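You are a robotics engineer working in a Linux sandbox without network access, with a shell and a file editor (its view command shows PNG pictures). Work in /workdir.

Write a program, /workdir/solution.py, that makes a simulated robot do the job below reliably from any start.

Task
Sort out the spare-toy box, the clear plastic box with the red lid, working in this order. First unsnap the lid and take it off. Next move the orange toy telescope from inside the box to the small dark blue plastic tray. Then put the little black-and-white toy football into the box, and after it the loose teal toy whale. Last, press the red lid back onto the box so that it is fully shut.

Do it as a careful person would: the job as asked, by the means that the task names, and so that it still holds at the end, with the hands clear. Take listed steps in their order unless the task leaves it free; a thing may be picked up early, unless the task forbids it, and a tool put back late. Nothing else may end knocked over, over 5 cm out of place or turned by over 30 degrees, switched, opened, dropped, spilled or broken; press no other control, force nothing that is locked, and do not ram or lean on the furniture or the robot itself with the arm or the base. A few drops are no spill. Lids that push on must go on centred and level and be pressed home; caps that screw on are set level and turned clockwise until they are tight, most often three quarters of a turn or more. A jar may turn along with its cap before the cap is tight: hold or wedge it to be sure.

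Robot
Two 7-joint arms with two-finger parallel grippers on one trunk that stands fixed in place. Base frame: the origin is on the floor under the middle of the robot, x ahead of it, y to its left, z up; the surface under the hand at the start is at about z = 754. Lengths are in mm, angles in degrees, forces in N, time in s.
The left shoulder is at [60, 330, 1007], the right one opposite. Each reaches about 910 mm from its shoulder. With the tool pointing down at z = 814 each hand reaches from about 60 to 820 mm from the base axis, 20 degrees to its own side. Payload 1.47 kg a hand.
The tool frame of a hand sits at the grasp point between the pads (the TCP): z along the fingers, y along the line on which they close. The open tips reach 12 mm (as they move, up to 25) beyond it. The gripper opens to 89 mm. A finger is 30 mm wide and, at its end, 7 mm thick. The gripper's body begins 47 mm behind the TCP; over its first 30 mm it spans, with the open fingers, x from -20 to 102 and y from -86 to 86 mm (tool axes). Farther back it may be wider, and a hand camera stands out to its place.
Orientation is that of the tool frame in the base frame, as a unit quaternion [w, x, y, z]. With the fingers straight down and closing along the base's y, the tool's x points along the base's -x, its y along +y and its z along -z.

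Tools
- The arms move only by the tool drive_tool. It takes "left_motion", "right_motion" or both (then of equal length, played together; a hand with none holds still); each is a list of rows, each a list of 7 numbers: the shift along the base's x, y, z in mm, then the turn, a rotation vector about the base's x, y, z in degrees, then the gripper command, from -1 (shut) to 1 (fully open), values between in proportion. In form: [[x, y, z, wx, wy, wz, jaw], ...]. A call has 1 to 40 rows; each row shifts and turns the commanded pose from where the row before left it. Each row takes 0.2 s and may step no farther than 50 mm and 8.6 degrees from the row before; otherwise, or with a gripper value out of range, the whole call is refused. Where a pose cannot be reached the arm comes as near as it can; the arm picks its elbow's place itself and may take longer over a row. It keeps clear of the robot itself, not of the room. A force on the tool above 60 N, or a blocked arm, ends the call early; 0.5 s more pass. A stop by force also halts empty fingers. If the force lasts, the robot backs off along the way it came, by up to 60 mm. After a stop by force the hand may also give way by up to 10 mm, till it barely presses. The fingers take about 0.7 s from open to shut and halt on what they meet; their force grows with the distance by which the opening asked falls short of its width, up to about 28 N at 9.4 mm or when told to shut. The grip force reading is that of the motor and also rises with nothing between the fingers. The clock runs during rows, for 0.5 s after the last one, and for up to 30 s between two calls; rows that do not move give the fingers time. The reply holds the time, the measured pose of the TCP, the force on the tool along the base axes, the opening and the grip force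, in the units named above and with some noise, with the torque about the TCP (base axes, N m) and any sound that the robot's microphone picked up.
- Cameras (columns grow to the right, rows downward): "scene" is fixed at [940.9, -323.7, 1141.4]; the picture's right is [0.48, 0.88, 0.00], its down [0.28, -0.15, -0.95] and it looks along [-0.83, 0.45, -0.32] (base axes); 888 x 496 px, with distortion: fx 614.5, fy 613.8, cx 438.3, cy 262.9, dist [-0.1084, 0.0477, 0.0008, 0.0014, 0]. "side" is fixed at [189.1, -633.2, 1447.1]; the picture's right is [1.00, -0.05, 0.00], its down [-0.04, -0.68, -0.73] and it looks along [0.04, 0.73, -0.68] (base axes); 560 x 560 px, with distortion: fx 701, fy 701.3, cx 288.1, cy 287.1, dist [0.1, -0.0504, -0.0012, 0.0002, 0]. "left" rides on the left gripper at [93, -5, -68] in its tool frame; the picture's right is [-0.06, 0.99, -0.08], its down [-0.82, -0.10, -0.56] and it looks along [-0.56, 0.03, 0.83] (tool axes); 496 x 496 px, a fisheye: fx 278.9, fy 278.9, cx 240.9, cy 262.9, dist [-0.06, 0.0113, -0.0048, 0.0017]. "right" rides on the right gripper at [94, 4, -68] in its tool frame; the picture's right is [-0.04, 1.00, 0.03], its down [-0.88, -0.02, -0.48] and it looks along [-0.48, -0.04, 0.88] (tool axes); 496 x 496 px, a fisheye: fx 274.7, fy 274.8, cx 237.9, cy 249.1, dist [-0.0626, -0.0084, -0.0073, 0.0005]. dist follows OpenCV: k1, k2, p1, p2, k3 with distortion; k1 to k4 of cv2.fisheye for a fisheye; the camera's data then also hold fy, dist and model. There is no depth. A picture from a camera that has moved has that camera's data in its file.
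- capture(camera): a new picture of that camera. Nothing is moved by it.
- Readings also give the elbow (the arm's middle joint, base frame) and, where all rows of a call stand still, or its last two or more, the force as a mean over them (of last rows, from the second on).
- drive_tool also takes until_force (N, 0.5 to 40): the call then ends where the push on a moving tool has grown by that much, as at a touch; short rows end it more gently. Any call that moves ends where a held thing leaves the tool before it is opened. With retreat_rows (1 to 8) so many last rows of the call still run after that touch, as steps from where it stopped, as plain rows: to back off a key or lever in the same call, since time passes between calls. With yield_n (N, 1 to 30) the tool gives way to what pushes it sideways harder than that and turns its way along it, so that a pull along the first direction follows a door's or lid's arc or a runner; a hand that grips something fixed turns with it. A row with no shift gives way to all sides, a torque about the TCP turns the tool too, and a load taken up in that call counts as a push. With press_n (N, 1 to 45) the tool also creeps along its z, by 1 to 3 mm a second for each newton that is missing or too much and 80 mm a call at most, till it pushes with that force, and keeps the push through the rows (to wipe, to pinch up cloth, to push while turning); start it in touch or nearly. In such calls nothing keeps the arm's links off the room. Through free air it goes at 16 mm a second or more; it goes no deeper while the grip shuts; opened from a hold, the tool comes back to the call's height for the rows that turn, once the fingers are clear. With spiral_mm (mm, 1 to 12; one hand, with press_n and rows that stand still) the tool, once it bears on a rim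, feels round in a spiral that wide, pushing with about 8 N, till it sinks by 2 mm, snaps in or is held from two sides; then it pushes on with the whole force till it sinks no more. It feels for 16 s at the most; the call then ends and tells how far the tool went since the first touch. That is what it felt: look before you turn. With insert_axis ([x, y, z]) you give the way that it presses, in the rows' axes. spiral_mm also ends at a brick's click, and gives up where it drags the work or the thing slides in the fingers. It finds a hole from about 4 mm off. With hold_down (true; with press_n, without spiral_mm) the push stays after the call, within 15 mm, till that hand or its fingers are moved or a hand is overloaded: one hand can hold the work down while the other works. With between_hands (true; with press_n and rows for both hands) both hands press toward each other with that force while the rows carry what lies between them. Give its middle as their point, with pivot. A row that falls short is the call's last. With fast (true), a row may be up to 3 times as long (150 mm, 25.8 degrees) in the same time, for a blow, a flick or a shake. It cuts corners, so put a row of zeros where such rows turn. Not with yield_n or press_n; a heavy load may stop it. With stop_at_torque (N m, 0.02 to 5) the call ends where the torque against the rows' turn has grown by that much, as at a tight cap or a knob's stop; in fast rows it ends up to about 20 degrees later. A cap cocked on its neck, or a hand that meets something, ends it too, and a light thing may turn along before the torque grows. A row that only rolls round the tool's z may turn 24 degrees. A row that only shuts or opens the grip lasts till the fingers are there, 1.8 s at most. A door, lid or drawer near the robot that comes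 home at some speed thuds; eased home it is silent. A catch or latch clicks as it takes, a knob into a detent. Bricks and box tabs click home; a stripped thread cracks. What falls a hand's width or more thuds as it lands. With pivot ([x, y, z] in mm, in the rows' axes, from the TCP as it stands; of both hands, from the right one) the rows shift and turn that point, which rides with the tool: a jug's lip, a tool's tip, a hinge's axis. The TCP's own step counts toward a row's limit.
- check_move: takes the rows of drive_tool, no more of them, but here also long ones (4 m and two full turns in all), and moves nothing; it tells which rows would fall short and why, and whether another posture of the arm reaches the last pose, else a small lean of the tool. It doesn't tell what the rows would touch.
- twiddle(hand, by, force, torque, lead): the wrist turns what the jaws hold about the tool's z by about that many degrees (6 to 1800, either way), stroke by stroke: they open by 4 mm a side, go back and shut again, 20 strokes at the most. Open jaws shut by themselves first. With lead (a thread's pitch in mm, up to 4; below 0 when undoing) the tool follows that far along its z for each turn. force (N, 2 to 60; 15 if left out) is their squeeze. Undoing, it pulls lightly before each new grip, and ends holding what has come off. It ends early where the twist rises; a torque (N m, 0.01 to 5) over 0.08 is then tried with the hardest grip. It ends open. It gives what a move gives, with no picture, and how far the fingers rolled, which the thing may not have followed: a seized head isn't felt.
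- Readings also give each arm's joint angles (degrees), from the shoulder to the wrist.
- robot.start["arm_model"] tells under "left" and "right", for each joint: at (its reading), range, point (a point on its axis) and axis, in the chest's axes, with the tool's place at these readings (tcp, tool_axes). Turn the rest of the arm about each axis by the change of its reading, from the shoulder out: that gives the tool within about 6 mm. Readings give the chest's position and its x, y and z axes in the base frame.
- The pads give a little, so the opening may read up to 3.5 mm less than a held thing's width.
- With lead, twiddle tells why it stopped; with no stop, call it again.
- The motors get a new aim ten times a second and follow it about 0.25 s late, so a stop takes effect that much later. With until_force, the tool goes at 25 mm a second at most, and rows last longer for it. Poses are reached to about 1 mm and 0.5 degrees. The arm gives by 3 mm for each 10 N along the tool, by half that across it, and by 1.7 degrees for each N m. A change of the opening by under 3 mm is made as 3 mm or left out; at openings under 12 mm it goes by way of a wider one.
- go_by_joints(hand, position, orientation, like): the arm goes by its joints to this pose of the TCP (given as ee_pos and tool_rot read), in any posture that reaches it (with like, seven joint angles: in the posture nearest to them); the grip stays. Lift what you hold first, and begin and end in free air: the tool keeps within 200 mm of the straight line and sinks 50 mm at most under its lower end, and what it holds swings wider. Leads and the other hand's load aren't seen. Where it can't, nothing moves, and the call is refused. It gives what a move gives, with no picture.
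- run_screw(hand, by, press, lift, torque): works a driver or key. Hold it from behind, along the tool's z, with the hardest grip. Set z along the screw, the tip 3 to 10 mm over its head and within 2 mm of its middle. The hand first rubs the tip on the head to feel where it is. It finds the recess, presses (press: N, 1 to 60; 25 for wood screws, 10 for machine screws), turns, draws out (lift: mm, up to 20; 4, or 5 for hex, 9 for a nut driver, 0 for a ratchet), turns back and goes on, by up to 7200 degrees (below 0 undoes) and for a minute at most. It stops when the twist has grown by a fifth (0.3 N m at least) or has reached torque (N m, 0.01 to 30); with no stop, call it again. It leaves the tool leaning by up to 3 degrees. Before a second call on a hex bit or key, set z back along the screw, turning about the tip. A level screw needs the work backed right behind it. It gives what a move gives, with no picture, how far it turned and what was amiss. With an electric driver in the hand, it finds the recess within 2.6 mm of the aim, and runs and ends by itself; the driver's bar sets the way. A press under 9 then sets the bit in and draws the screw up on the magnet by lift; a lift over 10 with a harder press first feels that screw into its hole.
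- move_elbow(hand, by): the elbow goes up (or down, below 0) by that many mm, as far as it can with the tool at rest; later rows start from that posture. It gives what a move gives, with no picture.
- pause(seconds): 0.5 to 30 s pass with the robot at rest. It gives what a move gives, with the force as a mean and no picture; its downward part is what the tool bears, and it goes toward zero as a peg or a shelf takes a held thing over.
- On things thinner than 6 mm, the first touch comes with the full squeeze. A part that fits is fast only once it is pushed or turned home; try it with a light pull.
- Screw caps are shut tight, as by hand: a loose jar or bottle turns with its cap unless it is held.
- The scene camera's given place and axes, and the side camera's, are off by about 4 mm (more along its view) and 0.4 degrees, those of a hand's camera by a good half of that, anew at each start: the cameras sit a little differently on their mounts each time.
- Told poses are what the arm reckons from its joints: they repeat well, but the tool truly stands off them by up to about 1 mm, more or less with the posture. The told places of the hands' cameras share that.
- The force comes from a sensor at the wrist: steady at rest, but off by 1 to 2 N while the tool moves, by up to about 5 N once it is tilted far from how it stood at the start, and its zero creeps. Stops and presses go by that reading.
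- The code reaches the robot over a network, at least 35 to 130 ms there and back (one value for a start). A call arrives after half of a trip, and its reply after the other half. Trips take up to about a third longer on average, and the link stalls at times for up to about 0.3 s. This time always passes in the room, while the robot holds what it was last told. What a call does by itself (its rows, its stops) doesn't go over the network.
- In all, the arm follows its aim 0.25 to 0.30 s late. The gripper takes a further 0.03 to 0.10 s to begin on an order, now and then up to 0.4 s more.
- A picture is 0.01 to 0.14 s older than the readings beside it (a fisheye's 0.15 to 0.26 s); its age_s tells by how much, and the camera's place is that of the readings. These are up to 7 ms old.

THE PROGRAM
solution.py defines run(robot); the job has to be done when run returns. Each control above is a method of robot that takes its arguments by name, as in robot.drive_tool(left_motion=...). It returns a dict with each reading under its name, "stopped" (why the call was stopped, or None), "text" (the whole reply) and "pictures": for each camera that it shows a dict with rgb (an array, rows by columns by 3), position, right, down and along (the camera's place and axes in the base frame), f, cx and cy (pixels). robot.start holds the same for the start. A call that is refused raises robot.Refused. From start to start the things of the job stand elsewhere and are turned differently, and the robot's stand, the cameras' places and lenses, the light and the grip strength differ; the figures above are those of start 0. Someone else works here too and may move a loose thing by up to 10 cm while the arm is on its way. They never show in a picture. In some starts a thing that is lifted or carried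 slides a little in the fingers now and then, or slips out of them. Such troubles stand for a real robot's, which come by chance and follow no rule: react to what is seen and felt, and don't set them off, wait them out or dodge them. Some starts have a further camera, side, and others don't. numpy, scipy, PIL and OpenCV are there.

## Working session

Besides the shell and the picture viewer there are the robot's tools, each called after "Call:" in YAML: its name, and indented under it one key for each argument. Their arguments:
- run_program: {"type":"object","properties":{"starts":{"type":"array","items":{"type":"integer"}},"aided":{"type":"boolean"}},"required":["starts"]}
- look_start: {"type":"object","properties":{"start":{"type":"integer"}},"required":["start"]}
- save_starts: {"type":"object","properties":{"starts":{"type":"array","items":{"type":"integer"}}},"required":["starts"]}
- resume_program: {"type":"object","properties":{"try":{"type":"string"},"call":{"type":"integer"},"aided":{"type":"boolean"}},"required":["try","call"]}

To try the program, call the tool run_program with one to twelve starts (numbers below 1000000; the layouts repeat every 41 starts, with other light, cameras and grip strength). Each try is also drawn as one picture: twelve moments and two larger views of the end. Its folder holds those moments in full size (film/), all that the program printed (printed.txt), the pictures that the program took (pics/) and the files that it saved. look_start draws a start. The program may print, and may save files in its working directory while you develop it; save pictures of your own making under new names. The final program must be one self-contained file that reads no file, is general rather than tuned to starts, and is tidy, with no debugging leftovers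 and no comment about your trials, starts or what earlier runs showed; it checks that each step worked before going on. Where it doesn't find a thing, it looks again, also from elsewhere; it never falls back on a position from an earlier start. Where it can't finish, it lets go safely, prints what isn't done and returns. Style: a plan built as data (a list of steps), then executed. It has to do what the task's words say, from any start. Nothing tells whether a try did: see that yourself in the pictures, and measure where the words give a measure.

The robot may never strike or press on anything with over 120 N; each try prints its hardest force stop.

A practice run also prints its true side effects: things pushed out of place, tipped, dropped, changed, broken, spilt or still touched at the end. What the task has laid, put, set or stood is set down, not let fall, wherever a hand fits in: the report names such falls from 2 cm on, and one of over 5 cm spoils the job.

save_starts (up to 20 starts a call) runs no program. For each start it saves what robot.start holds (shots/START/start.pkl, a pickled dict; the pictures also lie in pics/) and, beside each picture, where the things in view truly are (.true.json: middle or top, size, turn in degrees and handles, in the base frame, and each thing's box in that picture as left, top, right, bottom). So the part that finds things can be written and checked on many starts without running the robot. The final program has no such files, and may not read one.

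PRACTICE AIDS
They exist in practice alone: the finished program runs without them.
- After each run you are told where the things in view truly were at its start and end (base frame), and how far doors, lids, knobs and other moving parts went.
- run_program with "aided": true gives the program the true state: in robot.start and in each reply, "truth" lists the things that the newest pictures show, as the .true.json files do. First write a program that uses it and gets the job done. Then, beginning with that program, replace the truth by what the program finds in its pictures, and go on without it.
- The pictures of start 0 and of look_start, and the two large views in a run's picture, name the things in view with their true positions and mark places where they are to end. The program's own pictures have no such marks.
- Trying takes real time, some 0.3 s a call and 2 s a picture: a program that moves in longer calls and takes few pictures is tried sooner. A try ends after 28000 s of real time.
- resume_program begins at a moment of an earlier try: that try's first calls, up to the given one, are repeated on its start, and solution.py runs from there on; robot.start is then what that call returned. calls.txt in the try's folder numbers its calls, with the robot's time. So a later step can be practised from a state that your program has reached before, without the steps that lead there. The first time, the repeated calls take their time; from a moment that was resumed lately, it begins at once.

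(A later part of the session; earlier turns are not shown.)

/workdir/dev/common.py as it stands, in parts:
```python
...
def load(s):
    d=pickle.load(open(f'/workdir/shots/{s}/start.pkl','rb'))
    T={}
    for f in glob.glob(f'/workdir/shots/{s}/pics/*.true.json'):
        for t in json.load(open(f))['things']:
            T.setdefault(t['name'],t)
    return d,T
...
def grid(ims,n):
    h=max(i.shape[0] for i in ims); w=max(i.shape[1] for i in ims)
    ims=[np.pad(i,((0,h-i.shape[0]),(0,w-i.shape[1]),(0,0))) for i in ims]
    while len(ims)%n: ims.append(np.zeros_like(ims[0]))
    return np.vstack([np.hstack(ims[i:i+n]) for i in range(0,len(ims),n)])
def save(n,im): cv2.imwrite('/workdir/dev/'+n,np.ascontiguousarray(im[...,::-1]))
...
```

View /workdir/dev/a.png

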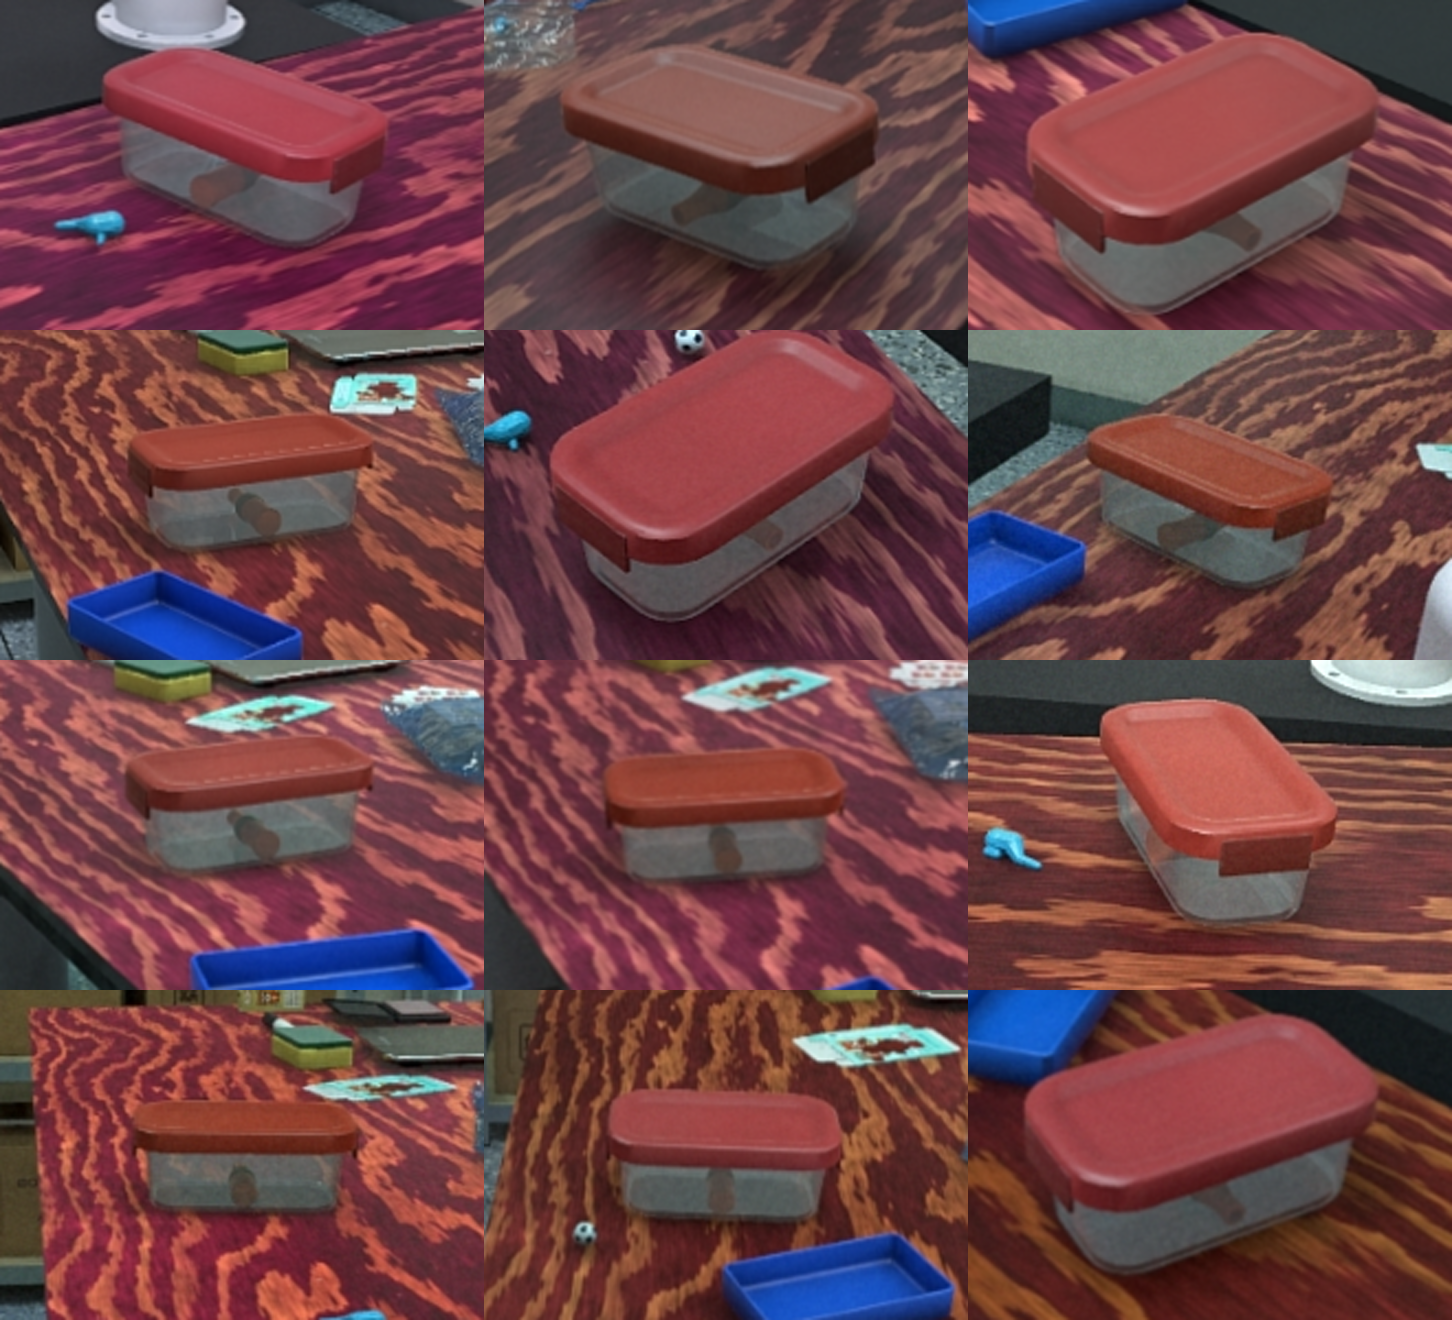

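View /workdir/dev/b.png

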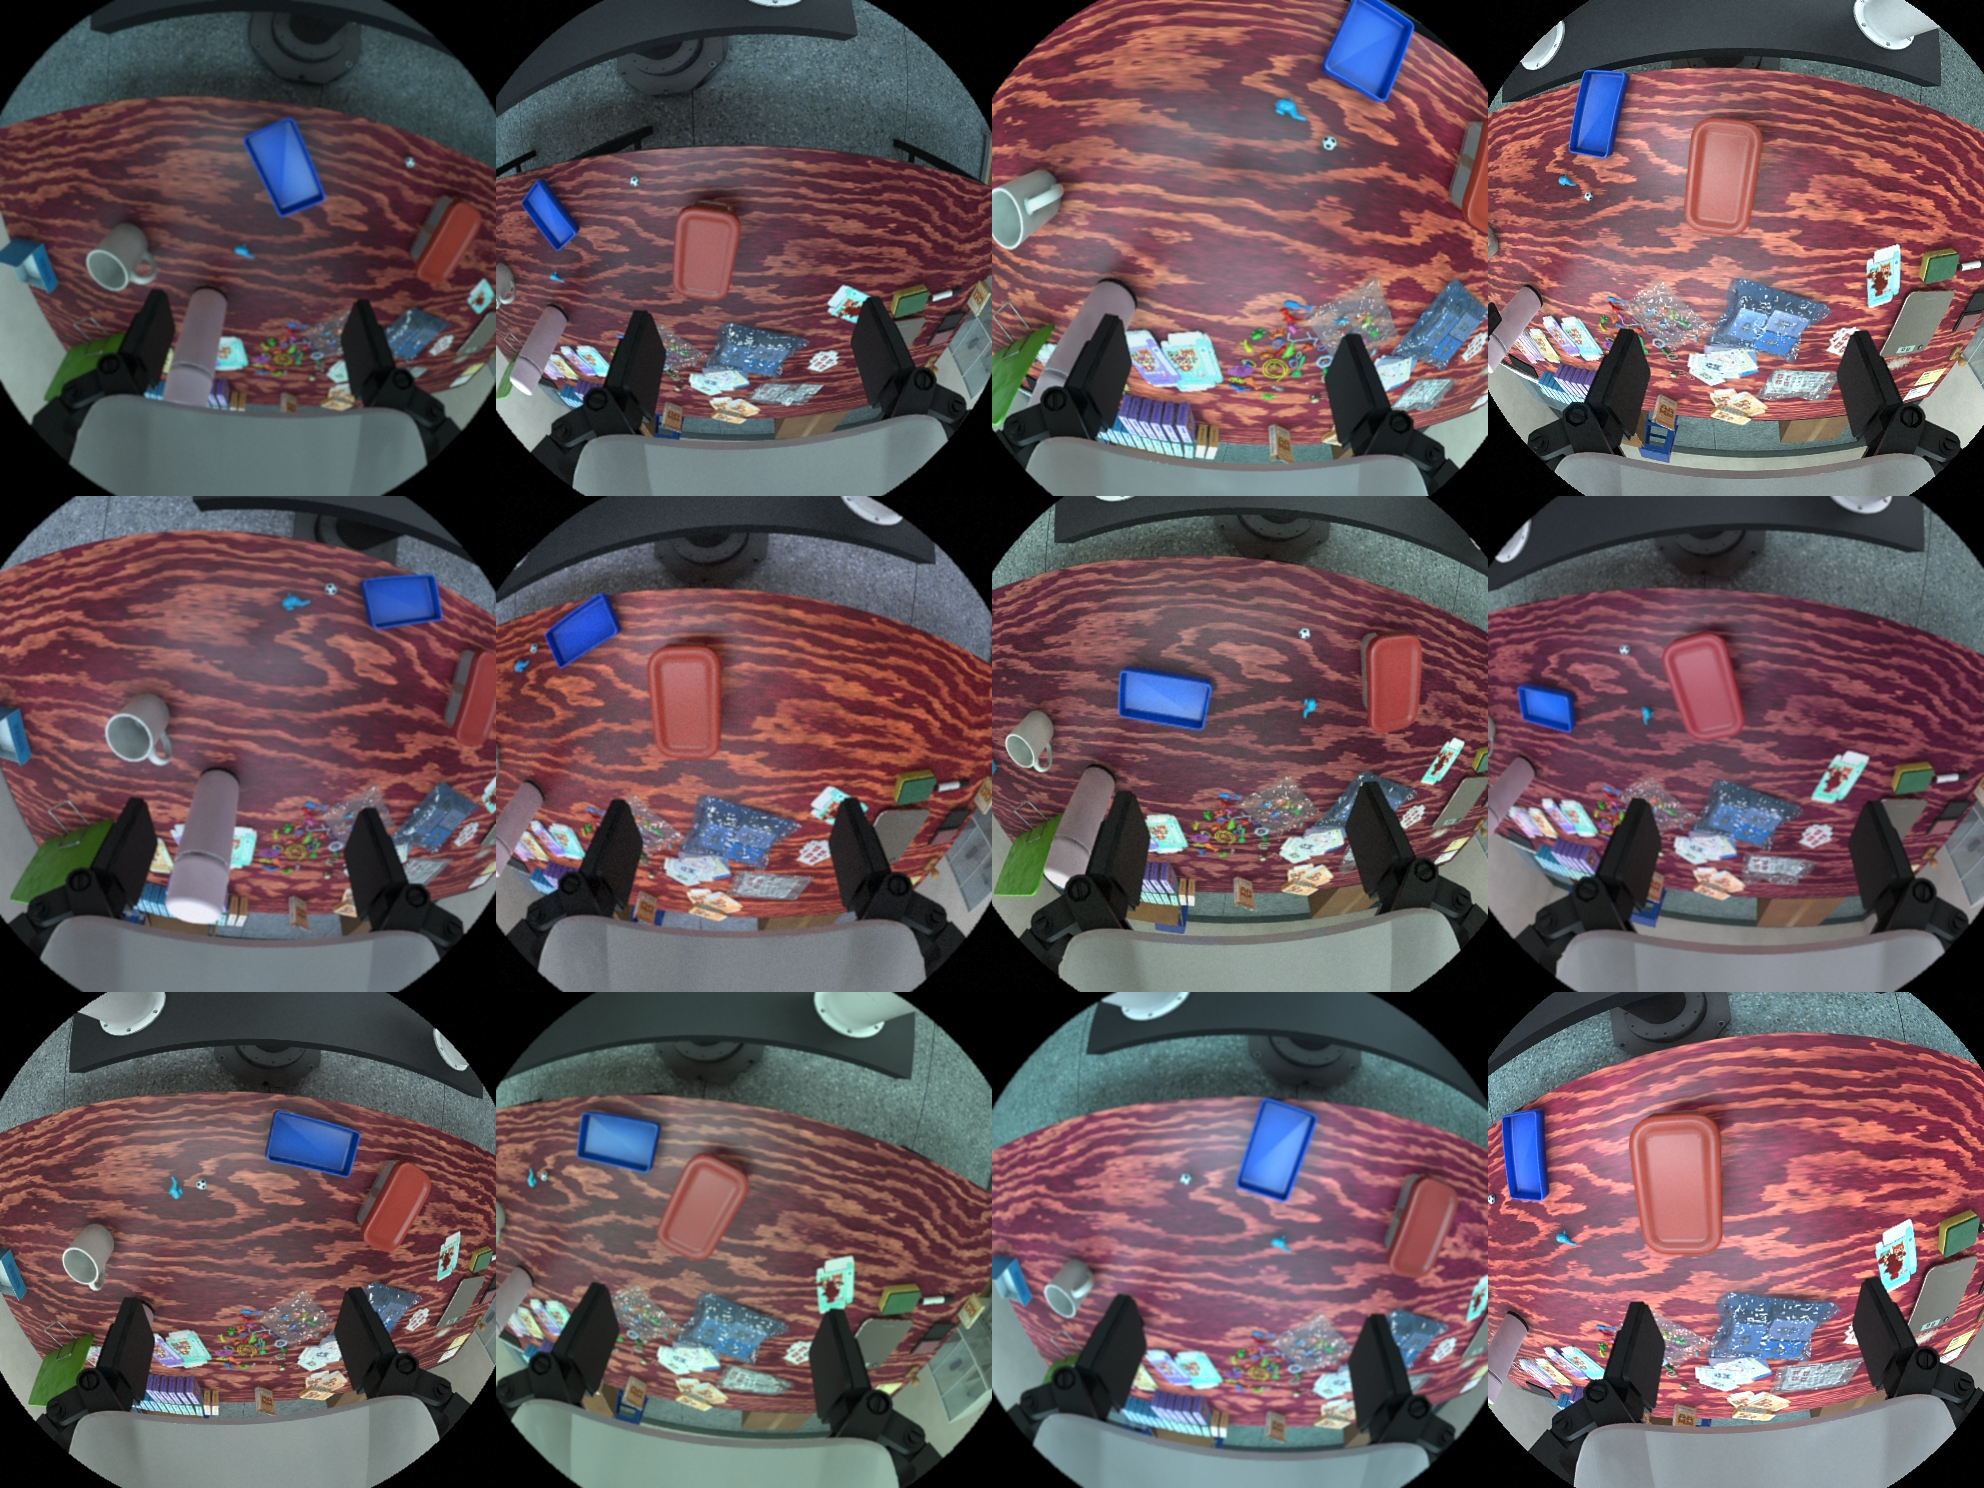

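```bash
cd /workdir/dev; cat > lib0.py <<'E'
import numpy as np, cv2, pickle
from scipy.spatial.transform import Rotation as Rot
def unit(v):
    v=np.asarray(v,float); return v/np.linalg.norm(v)
def frame(z,x=None,y=None):
    z=unit(z)
    if x is None:
        x=unit(np.cross(y,z)); y=np.cross(z,x)
    else:
        y=unit(np.cross(z,x)); x=np.cross(y,z)
    return np.stack([x,y,z],1)
UP=np.array([0,0,1.])
def hd(a): return np.array([np.cos(np.radians(a)),np.sin(np.radians(a)),0])
def down(a): return frame(-UP,x=-hd(a))
def quat(R):
    q=Rot.from_matrix(R).as_quat(); return [float(q[3]),*map(float,q[:3])]
class B:
    def __init__(s,robot):
        s.r=robot; s.s=robot.start; s.T={}; s.upd(s.s)
        s.jaw={h:(1.0 if s.s[h+'_gripper_width']>88 else (-1 if s.s[h+'_grip_force']>10 else s.s[h+'_gripper_width']/44.5-1)) for h in('left','right')}
        s.n=0
    def upd(s,r):
        s.s={**s.s,**r}
        tr=r.get('truth')
        if tr:
            if isinstance(tr,dict): tr=tr.get('things',[])
            for t in tr: s.T[t['name']]=t
        return r
    def pos(s,h): return np.array(s.s[h+'_ee_pos'],float)
    def rot(s,h):
        q=s.s[h+'_tool_rot']; return Rot.from_quat([*q[1:],q[0]]).as_matrix()
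    def rows(s,h,p=None,R=None,w=None,step=40,n=None):
        if w is not None: s.jaw[h]=float(np.clip(w/44.5-1,-1,1))
        d=np.zeros(3) if p is None else np.asarray(p,float)-s.pos(h)
        rv=np.zeros(3) if R is None else Rot.from_matrix(R@s.rot(h).T).as_rotvec(degrees=True)
        if n is None: n=int(max(1,np.ceil(np.linalg.norm(d)/step),np.ceil(np.linalg.norm(rv)/8)))
        return [[*map(float,d/n),*map(float,rv/n),s.jaw[h]]]*n
    def show(s,h,tag=''):
        r=s.s
        extra=[l for l in r['text'].split('\n') if not l.startswith(('left_','right_','chest','time_s'))]
        print(tag,h,r['time_s'],'p',r[h+'_ee_pos'],'F',r[h+'_contact_force'],'T',r[h+'_torque'],'w',r[h+'_gripper_width'],'g',r[h+'_grip_force'],r['stopped'],[e[:200] for e in extra])
    def drive(s,h,rows,tag='',**k):
        r=s.upd(s.r.drive_tool(**{h+'_motion':rows},**k)); s.show(h,tag); return r
    def move(s,h,p=None,R=None,w=None,step=40,n=None,tag='',**k):
        rows=s.rows(h,p,R,w,step,n)
        while rows:
            r=s.drive(h,rows[:40],tag,**k); rows=rows[40:]
            if r['stopped']: break
        return r
    def by(s,h,d,**k): return s.move(h,s.pos(h)+np.asarray(d,float),**k)
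    def joints(s,h,p,R,like=None):
        k={} if like is None else {'like':like}
        r=s.upd(s.r.go_by_joints(hand=h,position=[float(v) for v in p],orientation=quat(R),**k)); s.show(h,'joints'); print('   q',r[h+'_joint angles'])
    def cap(s,c):
        r=s.upd(s.r.capture(camera=c)); return r['pictures'][c]
    def truth(s,*names):
        for n in names or ('spare toy box','lid'):
            t=s.T[n]; print('   TRUTH',{k:v for k,v in t.items() if k not in('box','size')})
E
cat > e1.py <<'E'
def run(robot):
    b=B(robot); L=b.T['lid']; c=np.array(L['centre']); a=(L['yaw']+90)%180-90; u=hd(a); v=hd(a+90)
    top=L['foot_top_z'][1]; c[2]=top; z0=b.T['spare toy box']['foot_top_z'][0]
    h='left'
    r=b.move('right',[350,-300,1050]); print(list(r), list(r['pictures']))
    b.move(h,c+UP*60+u*60,down(a)); b.cap(h)
    b.move(h,c+UP*30-u*40,down(a)); b.cap(h)
    b.move(h,c+UP*30-u*110,down(a))
    b.move(h,c-UP*40-u*110,down(a)); b.cap(h)
    b.move(h,c+UP*45-u*110,down(a),w=0)
    for du,dv in [(0,0),(0,20),(0,26),(0,29),(0,32),(0,35),(0,42),(0,50),(45,0),(55,0),(65,0)]:
        b.move(h,c+UP*35+u*du+v*dv,down(a))
        b.by(h,-UP*30,step=1,until_force=2,tag=f'PROBE {du} {dv}')
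        b.by(h,UP*12)
    b.move(h,c+UP*40+v*150,down(a))
    b.by(h,-UP*70)
    b.by(h,-UP*35,step=1,until_force=2,tag=f'TABLE {z0}')
    b.by(h,UP*100,w=89)
    R=frame(-v*np.cos(.5)-UP*np.sin(.5),x=UP)
    print(robot.check_move(left_motion=b.rows(h,c+v*90-UP*30,R))['text'])
    b.move(h,c+v*110+UP*30,down(a-90))
    b.by(h,-UP*70); b.cap(h)
    b.cap('scene'); b.truth()
E
cat lib0.py e1.py > ../solution.py
```

```text
(no output)
```

Call:
run_program:
  starts: [6]
  aided: true

```text
start 6: the program ran to its end; ended at 85 s after 51 calls; force stops 0; side effects: none; picture: runs/003_start6/film.png
truly, at the start (base frame, mm): spare toy box middle [442.0, 119.0, 789.0], turned 173.0 degrees; toy telescope middle [442.0, 119.0, 773.0], turned 83.0 degrees; toy tray top [360.0, -126.0, 763.0], turned 166.0 degrees; toy football middle [412.0, -257.0, 767.0], turned -27.0 degrees; spares box top [442.0, 119.0, 763.0], turned 173.0 degrees; toy whale middle [517.0, -102.0, 766.0], turned 149.0 degrees; lid middle [442.0, 119.0, 818.0], turned 173.0 degrees; small tray middle [360.0, -126.0, 771.0], turned 166.0 degrees; ink-stained blank top left dust flap middle [596.0, 405.0, 760.0], turned to -0.0 degrees (shut -30.0, open 110.0); ink-stained blank top lid tab middle [566.0, 437.0, 759.0], turned to 0.0 degrees (shut 0.0, open 90.0); wrapped card stack middle [730.0, 250.0, 792.0], turned 164.0 degrees; wrapped card stack middle [738.0, 170.0, 792.0], turned -107.0 degrees; wrapped card stack middle [730.0, 249.0, 783.0], turned 165.0 degrees; ink-stained blank top lid middle [579.0, 442.0, 759.0], turned to 90.0 degrees (shut 0.0, open 100.0); wrapped card stack middle [738.0, 169.0, 783.0], turned -106.0 degrees; wrapped card stack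 middle [730.0, 250.0, 774.0], turned 164.0 degrees
truly, at the end (base frame, mm): spare toy box middle [442.0, 119.0, 789.0], turned 173.0 degrees; toy telescope middle [442.0, 119.0, 773.0], turned 83.0 degrees; toy tray top [360.0, -126.0, 763.0], turned 166.0 degrees; toy football middle [412.0, -257.0, 767.0], turned -27.0 degrees; spares box top [442.0, 119.0, 763.0], turned 173.0 degrees; toy whale middle [517.0, -102.0, 766.0], turned 149.0 degrees; lid middle [442.0, 119.0, 818.0], turned 173.0 degrees; ink-stained blank top left dust flap middle [596.0, 405.0, 760.0], turned to -0.0 degrees (shut -30.0, open 110.0); ink-stained blank top lid tab middle [566.0, 437.0, 759.0], turned to 0.0 degrees (shut 0.0, open 90.0); ink-stained blank top lid middle [579.0, 442.0, 759.0], turned to 90.0 degrees (shut 0.0, open 100.0); ink-stained blank top right dust flap middle [573.0, 463.0, 760.0], turned to 0.0 degrees (shut -30.0, open 110.0); ink-stained blank barcode panel middle [643.0, 424.0, 760.0], turned to 3.0 degrees (shut 1.0, open 179.0); wrapped card stack middle [730.0, 250.0, 792.0], turned 164.0 degrees; wrapped card stack middle [730.0, 249.0, 783.0], turned 165.0 degrees; ink-stained blank front panel middle [635.0, 444.0, 761.0], turned to 3.0 degrees (shut 1.0, open 179.0); wrapped card stack middle [730.0, 250.0, 774.0], turned 164.0 degrees
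truly, parts that move: ink-stained blank top left dust flap turns from -30 (shut) to 110 (open) degrees: -0 at the start, -0 to -0 on the way, -0 at the end; ink-stained blank top lid tab turns from 0 (shut) to 90 (open) degrees: 0 at the start, 0 to 0 on the way, 0 at the end; ink-stained blank top lid turns from 0 (shut) to 100 (open) degrees: 90 at the start, 90 to 90 on the way, 90 at the end; ink-stained blank top right dust flap turns from -30 (shut) to 110 (open) degrees: 0 at the start, 0 to 0 on the way, 0 at the end; ink-stained blank barcode panel turns from 1 (shut) to 179 (open) degrees: 3 at the start, 3 to 3 on the way, 3 at the end; ink-stained blank front panel turns from 1 (shut) to 179 (open) degrees: 3 at the start, 3 to 3 on the way, 3 at the end; ink-stained blank side panel turns from 3 (shut) to 90 (open) degrees: 3 at the start, 3 to 3 on the way, 3 at the end
506.6, 110.6, 850.5] F [-0.5, -0.1, 0.6] T [0.05, -0.02, 0.01] w 0.0 g 15.2 stopped in row 14 (left hand): the force on the tool changed by as much as was asked; the commanded pose now lies on the row's line, as far along as the tool got ["left joints allow a turn about the tool's z of: [0.0, -360.0]", "stopped in row 14 (left hand): the force on the tool changed by as much as was asked; the commanded pose now lies on the row's line, as far along as the tool got"]
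 left 71.4 p [506.6, 111.9, 862.7] F [-0.2, -0.1, 0.0] T [0.02, -0.03, 0.0] w 0.0 g 14.6 None ["left joints allow a turn about the tool's z of: [0.0, -360.0]"]
 left 73.0 p [459.5, 267.1, 866.1] F [-0.1, -0.1, -0.2] T [0.01, -0.02, 0.0] w 0.0 g 15.0 None ["left joints allow a turn about the tool's z of: [40.0, -350.0]"]
 left 75.1 p [459.6, 266.8, 796.8] F [-0.1, -0.2, -0.1] T [0.03, -0.03, 0.01] w 0.0 g 15.1 None ["left joints allow a turn about the tool's z of: [40.0, -350.0]"]
TABLE 759.0 left 78.8 p [459.7, 267.1, 783.5] F [-0.3, -0.1, 0.2] T [0.05, -0.01, 0.0] w 0.0 g 15.2 stopped in row 15 (left hand): the force on the tool changed by as much as was asked; the commanded pose now lies on the row's line, as far along as the tool got ["left joints allow a turn about the tool's z of: [40.0, -350.0]", "stopped in row 15 (left hand): the force on the tool changed by as much as was asked; the commanded pose now lies on the row's line, as far along as the tool got"]
 left 80.0 p [459.8, 267.1, 883.2] F [-0.2, 0.1, -0.4] T [-0.02, -0.02, -0.01] w 88.8 g 0.0 None ["left joints allow a turn about the tool's z of: [40.0, -350.0]"]
every row is in reach
 left 83.4 p [456.0, 242.9, 867.0] F [-0.1, 0.0, -0.2] T [0.0, -0.03, 0.0] w 88.8 g 0.1 None ['left hand out of reach, approached as far as the arm can: row 8 (row 8: joint 2, 7 at its end (1 is at the shoulder); short by 2.0 mm and 4.0 degrees)', "left joints allow a turn about the tool's z of: [0.0, -350.0]"]
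 left 84.2 p [455.0, 242.4, 855.6] F [-0.1, 0.1, -0.1] T [-0.01, -0.01, 0.01] w 88.8 g 0.1 None ['left hand out of reach, approached as far as the arm can: row 1 (row 1: joint 2, 7 at its end (1 is at the shoulder); short by 24.0 mm and 0.0 degrees)', "left joints allow a turn about the tool's z of: [0.0, -350.0]"]
   TRUTH {'name': 'spare toy box', 'centre': [442.0, 119.0, 789.0], 'yaw': 173.0, 'tilt': 0, 'foot_top_z': [759.0, 819.0]}
   TRUTH {'name': 'lid', 'centre': [442.0, 119.0, 818.0], 'yaw': 173.0, 'tilt': 0, 'foot_top_z': [810.0, 827.0]}
```

```bash
cd /workdir/runs/003_start6; ls . pics film; grep -E "PROBE|TABLE|^\[" printed.txt | cut -c1-400 | sed 's/stopped in.*//'; head -8 calls.txt | cut -c1-200
```

```text
.:
calls.txt
film
film.png
pics
printed.txt
solution.py

film:
00_0s.png
01_6s.png
02_20s.png
03_26s.png
04_37s.png
05_42s.png
06_53s.png
07_59s.png
08_71s.png
09_79s.png
10_84s.png
11_85s.png

pics:
000_left.json
000_left.png
000_right.json
000_right.png
000_scene.json
000_scene.png
000_side.json
000_side.png
003_left.json
003_left.png
005_left.json
005_left.png
009_left.json
009_left.png
064_left.json
064_left.png
065_scene.json
065_scene.png
['stopped', 'text', 'time_s', 'left_ee_pos', 'left_tool_rot', 'left_contact_force', 'left_torque', 'left_gripper_width', 'left_grip_force', 'left_joint angles', 'left_elbow', 'right_ee_pos', 'right_tool_rot', 'right_contact_force', 'right_torque', 'right_gripper_width', 'right_grip_force', 'right_joint angles', 'right_elbow', "right joints allow a turn about the tool's z of", 'chest position', 'ch
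PROBE 0 0 left 13.9 p [441.9, 118.8, 846.8] F [0.0, -0.2, 0.3] T [0.01, 0.0, -0.01] w 0.0 g 13.7 
PROBE 0 20 left 19.8 p [444.9, 138.3, 846.7] F [-0.1, -0.1, 0.6] T [0.0, -0.05, 0.0] w 0.0 g 13.5 
PROBE 0 26 left 25.6 p [445.5, 145.4, 846.7] F [-0.1, -0.2, 0.1] T [0.03, -0.02, 0.0] w 0.0 g 15.0 
PROBE 0 29 left 31.4 p [445.9, 147.5, 846.6] F [-0.1, -0.2, 0.2] T [0.02, -0.03, 0.0] w 0.0 g 14.2 
PROBE 0 32 left 36.7 p [446.2, 150.0, 850.2] F [-0.1, -0.4, 0.3] T [0.02, -0.02, 0.0] w 0.0 g 14.5 
PROBE 0 35 left 41.7 p [447.3, 154.1, 850.4] F [0.0, -0.6, 0.2] T [0.05, -0.02, 0.01] w 0.0 g 14.7 
PROBE 0 42 left 46.8 p [446.5, 160.6, 850.5] F [0.0, -0.3, 0.0] T [0.06, 0.0, 0.0] w 0.0 g 15.1 
PROBE 0 50 left 51.7 p [447.6, 169.0, 850.8] F [0.0, -0.2, 0.1] T [0.03, -0.02, 0.01] w 0.0 g 14.7 
PROBE 45 0 left 58.5 p [486.5, 114.7, 846.6] F [0.0, -0.2, 0.2] T [0.0, -0.02, 0.0] w 0.0 g 14.2 
PROBE 55 0 left 65.4 p [496.6, 112.5, 846.6] F [-0.1, -0.2, 0.4] T [0.02, -0.03, 0.01] w 0.0 g 14.5 
PROBE 65 0 left 70.5 p [506.6, 110.6, 850.5] F [-0.5, -0.1, 0.6] T [0.05, -0.02, 0.01] w 0.0 g 15.2 
TABLE 759.0 left 78.8 p [459.7, 267.1, 783.5] F [-0.3, -0.1, 0.2] T [0.05, -0.01, 0.0] w 0.0 g 15.2 
1 1.8 s drive_tool
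2 3.5 s drive_tool
3 3.6 s capture
4 4.8 s drive_tool
5 4.9 s capture
6 6.0 s drive_tool
7 7.0 s drive_tool
8 7.1 s capture
```

View /workdir/runs/003_start6/film.png

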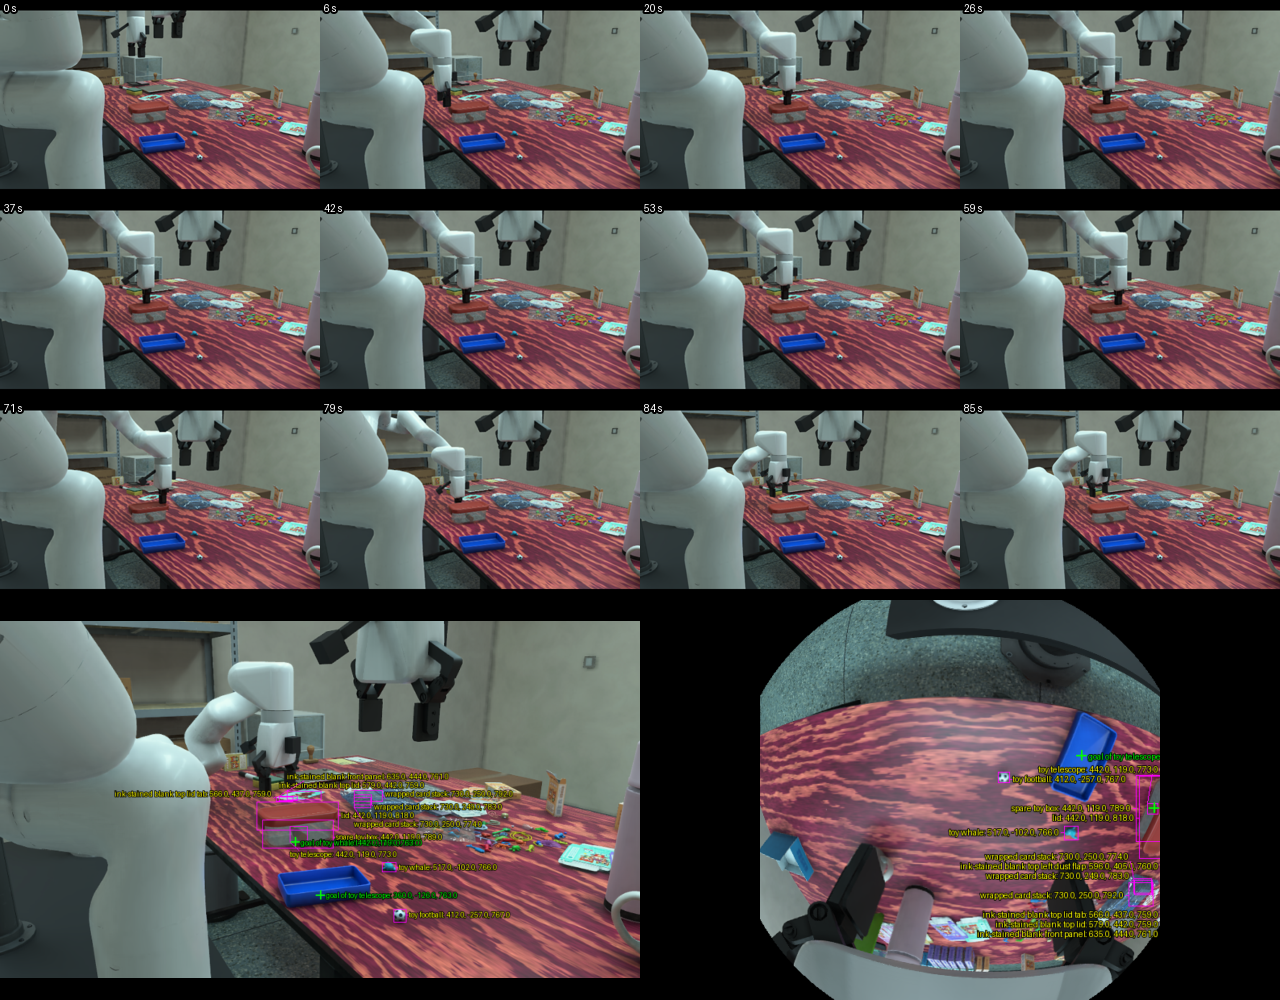

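```bash
cd /workdir/dev; cat >> common.py <<'E'
def pic(f):
    p=json.load(open(f[:-4]+'.json'))
    p={k:(np.array(v) if isinstance(v,list) else v) for k,v in p.items()}
    p['rgb']=cv2.imread(f)[...,::-1].copy(); return p
E
cat > sh.py <<'E'
import sys
from common import *
run=glob.glob('/workdir/runs/'+sys.argv[1]+'*')[0]; sc=float(sys.argv[2]); n=int(sys.argv[3])
fs=[f for f in sorted(glob.glob(run+'/pics/*.png')) if '/000_' not in f]
if len(sys.argv)>4: fs=eval('fs['+sys.argv[4]+']')
ims=[]
for f in fs:
    im=cv2.resize(pic(f)['rgb'],None,fx=sc,fy=sc,interpolation=cv2.INTER_CUBIC if sc>1 else cv2.INTER_AREA)
    cv2.putText(im,f.split('/')[-1][:-4],(3,14),0,.5,(255,255,0),1); ims.append(im)
save('a.png',grid(ims,n))
E
python3 sh.py 003 1.5 2 :4; ls -l --time-style=full-iso ../shots/*/start.pkl | awk '{print $7}' | sort | sed -n '1p;20p;21p;$p'; ls -l --time-style=full-iso ../solution.py ../runs/003*/film.png
```

```text
20:35:51.663121069
21:14:15.071205256
21:18:55.207215495
21:34:23.140417401
-rw-r--r-- 1 agent agent 1396091 1970-01-01 00:00:00.000000000 +0000 ../runs/003_start6/film.png
-rw-r--r-- 1 agent agent    3949 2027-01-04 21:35:05.228987642 +0000 ../solution.py
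```

View /workdir/dev/a.png

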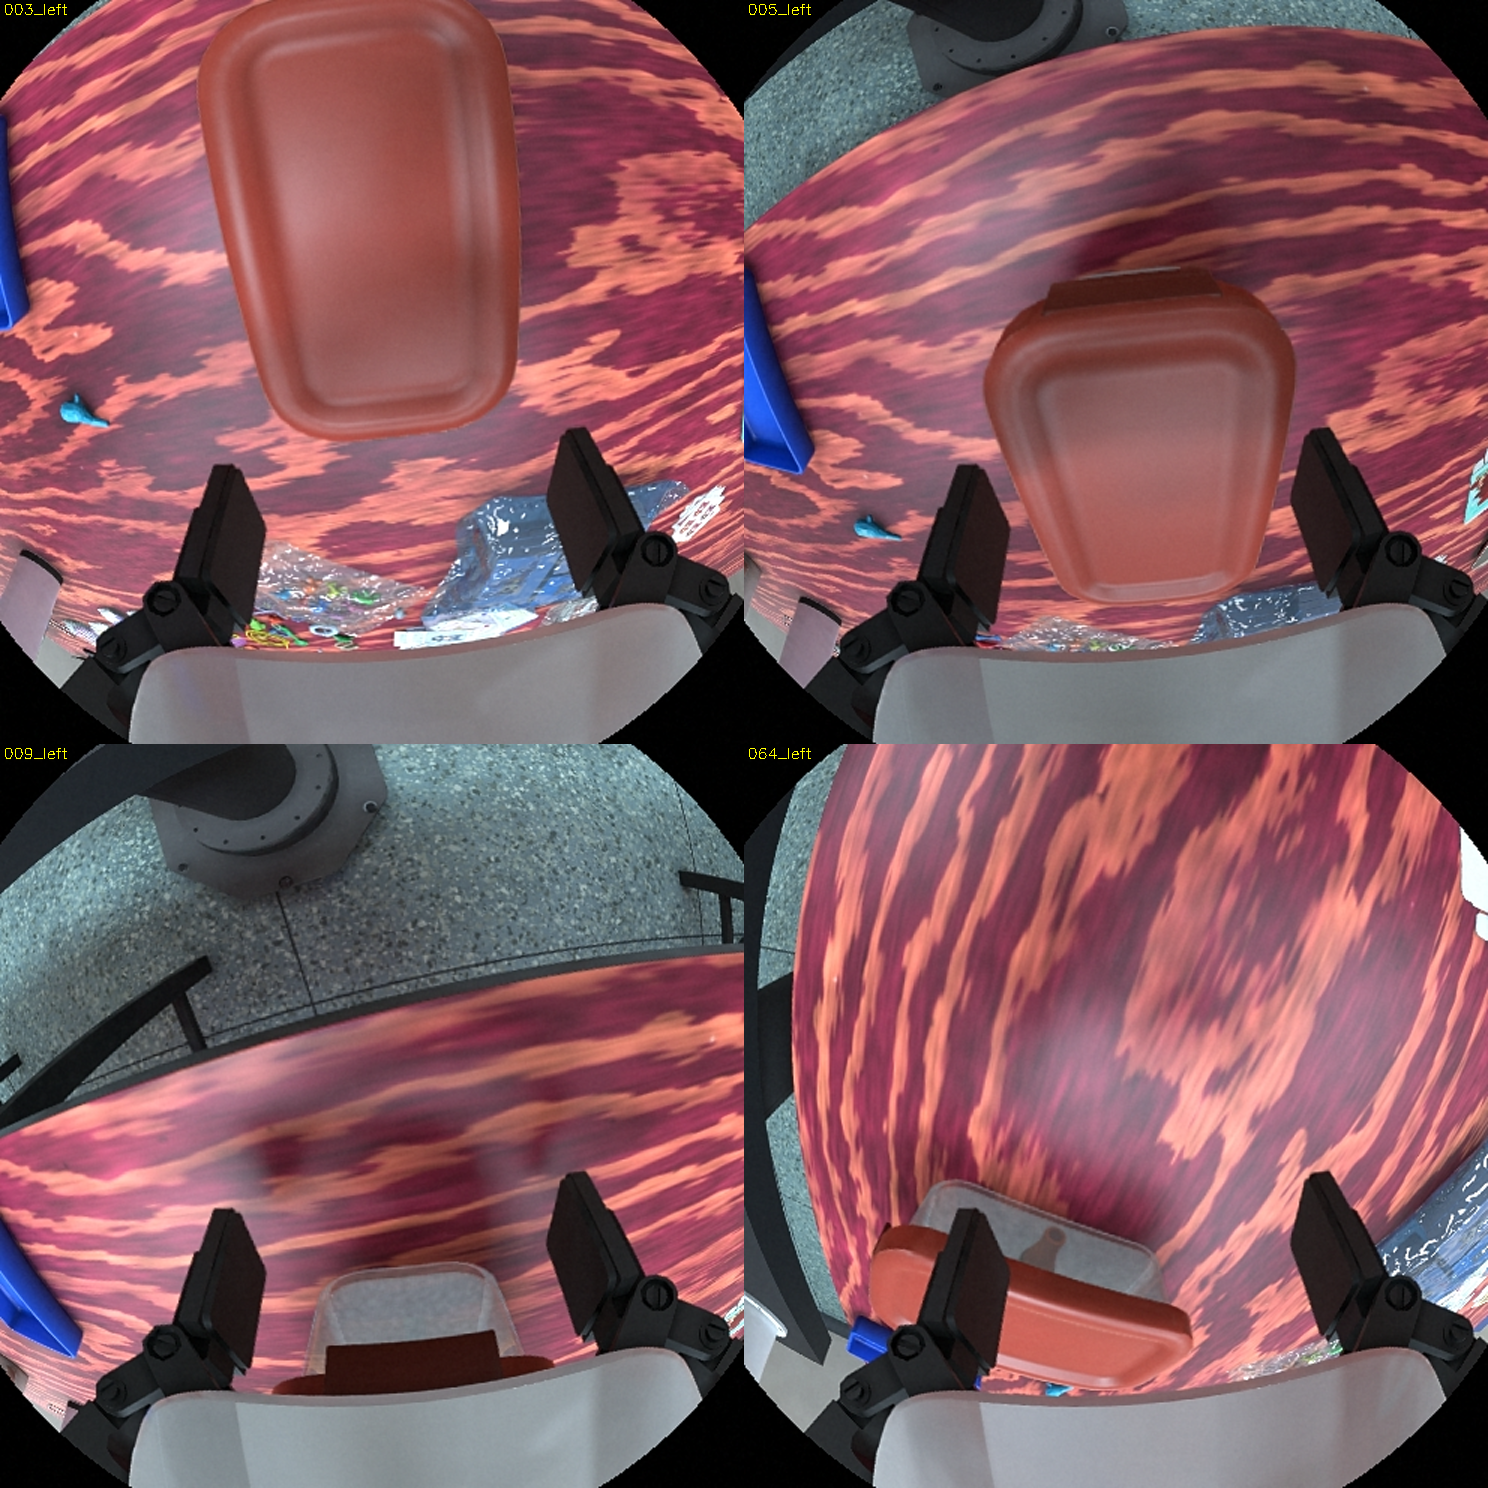

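```bash
cd /workdir/dev; python3 - <<'E'
s=open('lib0.py').read()
s=s.replace("('left_','right_','chest','time_s')","('left_','right_','chest','time_s','left joints','right joints','stopped in')").replace("r['stopped'],[e","str(r['stopped'])[:70],[e")
open('lib0.py','w').write(s)
E
cat > e2.py <<'E'
def run(robot):
    b=B(robot); b.cap('left'); L=b.T['lid']; c=np.array(L['centre']); a=(L['yaw']+90)%180-90; u=hd(a); v=hd(a+90)
    top=L['foot_top_z'][1]; c[2]=top; z0=b.T['spare toy box']['foot_top_z'][0]
    h='left'
    b.move(h,c+UP*32+v*43.5,down(a),w=24)
    b.by(h,-UP*20,step=1.5,until_force=2,tag='touch')
    b.move(h,w=0,tag='shut')
    b.move(h,n=2)
    for i in range(3):
        b.by(h,UP*5,n=2)
    b.cap('left'); b.truth()
    b.by(h,UP*15,n=2)
    b.cap('scene'); b.truth()
    b.by(h,-UP*30,n=6)
    b.move(h,w=24); b.by(h,UP*30)
E
cat lib0.py e2.py > ../solution.py
```

```text
(no output)
```

Call:
resume_program:
  try: "003_start6"
  call: 1
  aided: true

```text
start 6: the program ran to its end; ended at 17 s after 14 calls; force stops 0; side effects: none; picture: runs/004_start6/film.png
truly, at the start (base frame, mm): spare toy box middle [442.0, 119.0, 789.0], turned 173.0 degrees; toy telescope middle [442.0, 119.0, 773.0], turned 83.0 degrees; toy tray top [360.0, -126.0, 763.0], turned 166.0 degrees; toy football middle [412.0, -257.0, 767.0], turned -27.0 degrees; spares box top [442.0, 119.0, 763.0], turned 173.0 degrees; toy whale middle [517.0, -102.0, 766.0], turned 149.0 degrees; lid middle [442.0, 119.0, 818.0], turned 173.0 degrees; small tray middle [360.0, -126.0, 771.0], turned 166.0 degrees; ink-stained blank top left dust flap middle [596.0, 405.0, 760.0], turned to -0.0 degrees (shut -30.0, open 110.0); ink-stained blank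 top lid tab middle [566.0, 437.0, 759.0], turned to 0.0 degrees (shut 0.0, open 90.0); wrapped card stack middle [730.0, 250.0, 792.0], turned 164.0 degrees; wrapped card stack middle [738.0, 170.0, 792.0], turned -107.0 degrees; wrapped card stack middle [730.0, 249.0, 783.0], turned 165.0 degrees; ink-stained blank top lid middle [579.0, 442.0, 759.0], turned to 90.0 degrees (shut 0.0, open 100.0); wrapped card stack middle [738.0, 169.0, 783.0], turned -106.0 degrees; wrapped card stack middle [730.0, 250.0, 774.0], turned 164.0 degrees
truly, at the end (base frame, mm): spare toy box middle [442.0, 121.0, 789.0], turned 173.0 degrees; toy telescope middle [442.0, 120.0, 773.0], turned 83.0 degrees; toy tray top [360.0, -126.0, 763.0], turned 166.0 degrees; toy football middle [412.0, -257.0, 767.0], turned -27.0 degrees; spares box top [442.0, 121.0, 763.0], turned 173.0 degrees; toy whale middle [517.0, -102.0, 766.0], turned 149.0 degrees; lid middle [442.0, 121.0, 818.0], turned 173.0 degrees; wrapped card stack middle [738.0, 170.0, 792.0], turned -107.0 degrees; wrapped card stack middle [738.0, 169.0, 783.0], turned -106.0 degrees; ink-stained blank top left dust flap middle [596.0, 405.0, 760.0], turned to -0.0 degrees (shut -30.0, open 110.0); wrapped card stack middle [730.0, 250.0, 792.0], turned 164.0 degrees; wrapped card stack middle [738.0, 170.0, 774.0], turned -107.0 degrees; wrapped card stack middle [730.0, 249.0, 783.0], turned 165.0 degrees; wrapped card stack middle [738.0, 169.0, 765.0], turned -106.0 degrees; wrapped card stack middle [730.0, 250.0, 774.0], turned 164.0 degrees; wrapped card stack middle [729.0, 249.0, 765.0], turned 165.0 degrees
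truly, parts that move: ink-stained blank top left dust flap turns from -30 (shut) to 110 (open) degrees: -0 at the start, -0 to -0 on the way, -0 at the end; ink-stained blank top lid tab turns from 0 (shut) to 90 (open) degrees: 0 at the start, 0 to 0 on the way, 0 at the end; ink-stained blank top lid turns from 0 (shut) to 100 (open) degrees: 90 at the start, 90 to 90 on the way, 90 at the end
 left 3.7 p [446.8, 163.5, 859.3] F [0.0, 0.0, 0.0] T [0.0, 0.0, 0.0] w 23.5 g 0.1 None []
touch left 6.4 p [446.9, 162.1, 847.7] F [0.0, 0.0, 0.4] T [0.0, 0.01, 0.0] w 23.5 g 0.0 stopped in row 10 (left hand): the force on the tool changed by as muc []
shut left 7.7 p [446.9, 161.9, 848.0] F [-0.3, -0.7, 0.8] T [0.0, 0.0, 0.0] w 12.0 g 20.2 None []
 left 8.7 p [446.9, 161.9, 848.0] F [-0.3, -0.9, 0.9] T [0.0, 0.0, 0.01] w 12.0 g 19.5 None []
 left 9.8 p [447.3, 162.4, 852.0] F [-0.1, -0.1, -1.5] T [0.07, -0.02, 0.0] w 12.0 g 20.3 None []
 left 10.8 p [447.3, 162.5, 857.7] F [0.0, 0.0, -1.5] T [0.06, -0.02, -0.01] w 12.0 g 19.7 None []
 left 11.9 p [447.0, 162.6, 862.4] F [0.0, -0.1, -1.5] T [0.09, -0.01, 0.01] w 12.0 g 20.3 None []
   TRUTH {'name': 'spare toy box', 'centre': [442.0, 120.0, 804.0], 'yaw': 173.0, 'tilt': 0, 'foot_top_z': [773.0, 834.0]}
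   TRUTH {'name': 'lid', 'centre': [442.0, 120.0, 833.0], 'yaw': 173.0, 'tilt': 0, 'foot_top_z': [824.0, 841.0]}
 left 13.0 p [446.8, 163.0, 877.1] F [0.0, 0.0, -1.4] T [0.06, 0.0, 0.0] w 12.0 g 19.8 None []
   TRUTH {'name': 'spare toy box', 'centre': [442.0, 121.0, 819.0], 'yaw': 173.0, 'tilt': 0, 'foot_top_z': [788.0, 849.0]}
   TRUTH {'name': 'lid', 'centre': [442.0, 120.0, 848.0], 'yaw': 173.0, 'tilt': 0, 'foot_top_z': [839.0, 856.0]}
 left 15.0 p [447.4, 162.7, 848.0] F [-0.2, -0.1, 0.0] T [0.06, 0.0, 0.02] w 12.0 g 19.9 None []
 left 16.0 p [447.4, 162.7, 848.0] F [-0.2, -0.1, 0.1] T [0.02, -0.04, 0.01] w 24.1 g 0.0 None []
 left 16.9 p [446.3, 162.8, 877.4] F [-0.2, -0.1, 0.0] T [0.04, -0.02, 0.01] w 24.1 g 0.1 None []
```

```bash
cat /workdir/runs/004*/printed.txt
```

```text
 left 3.7 p [446.8, 163.5, 859.3] F [0.0, 0.0, 0.0] T [0.0, 0.0, 0.0] w 23.5 g 0.1 None []
touch left 6.4 p [446.9, 162.1, 847.7] F [0.0, 0.0, 0.4] T [0.0, 0.01, 0.0] w 23.5 g 0.0 stopped in row 10 (left hand): the force on the tool changed by as muc []
shut left 7.7 p [446.9, 161.9, 848.0] F [-0.3, -0.7, 0.8] T [0.0, 0.0, 0.0] w 12.0 g 20.2 None []
 left 8.7 p [446.9, 161.9, 848.0] F [-0.3, -0.9, 0.9] T [0.0, 0.0, 0.01] w 12.0 g 19.5 None []
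 left 9.8 p [447.3, 162.4, 852.0] F [-0.1, -0.1, -1.5] T [0.07, -0.02, 0.0] w 12.0 g 20.3 None []
 left 10.8 p [447.3, 162.5, 857.7] F [0.0, 0.0, -1.5] T [0.06, -0.02, -0.01] w 12.0 g 19.7 None []
 left 11.9 p [447.0, 162.6, 862.4] F [0.0, -0.1, -1.5] T [0.09, -0.01, 0.01] w 12.0 g 20.3 None []
   TRUTH {'name': 'spare toy box', 'centre': [442.0, 120.0, 804.0], 'yaw': 173.0, 'tilt': 0, 'foot_top_z': [773.0, 834.0]}
   TRUTH {'name': 'lid', 'centre': [442.0, 120.0, 833.0], 'yaw': 173.0, 'tilt': 0, 'foot_top_z': [824.0, 841.0]}
 left 13.0 p [446.8, 163.0, 877.1] F [0.0, 0.0, -1.4] T [0.06, 0.0, 0.0] w 12.0 g 19.8 None []
   TRUTH {'name': 'spare toy box', 'centre': [442.0, 121.0, 819.0], 'yaw': 173.0, 'tilt': 0, 'foot_top_z': [788.0, 849.0]}
   TRUTH {'name': 'lid', 'centre': [442.0, 120.0, 848.0], 'yaw': 173.0, 'tilt': 0, 'foot_top_z': [839.0, 856.0]}
 left 15.0 p [447.4, 162.7, 848.0] F [-0.2, -0.1, 0.0] T [0.06, 0.0, 0.02] w 12.0 g 19.9 None []
 left 16.0 p [447.4, 162.7, 848.0] F [-0.2, -0.1, 0.1] T [0.02, -0.04, 0.01] w 24.1 g 0.0 None []
 left 16.9 p [446.3, 162.8, 877.4] F [-0.2, -0.1, 0.0] T [0.04, -0.02, 0.01] w 24.1 g 0.1 None []
```

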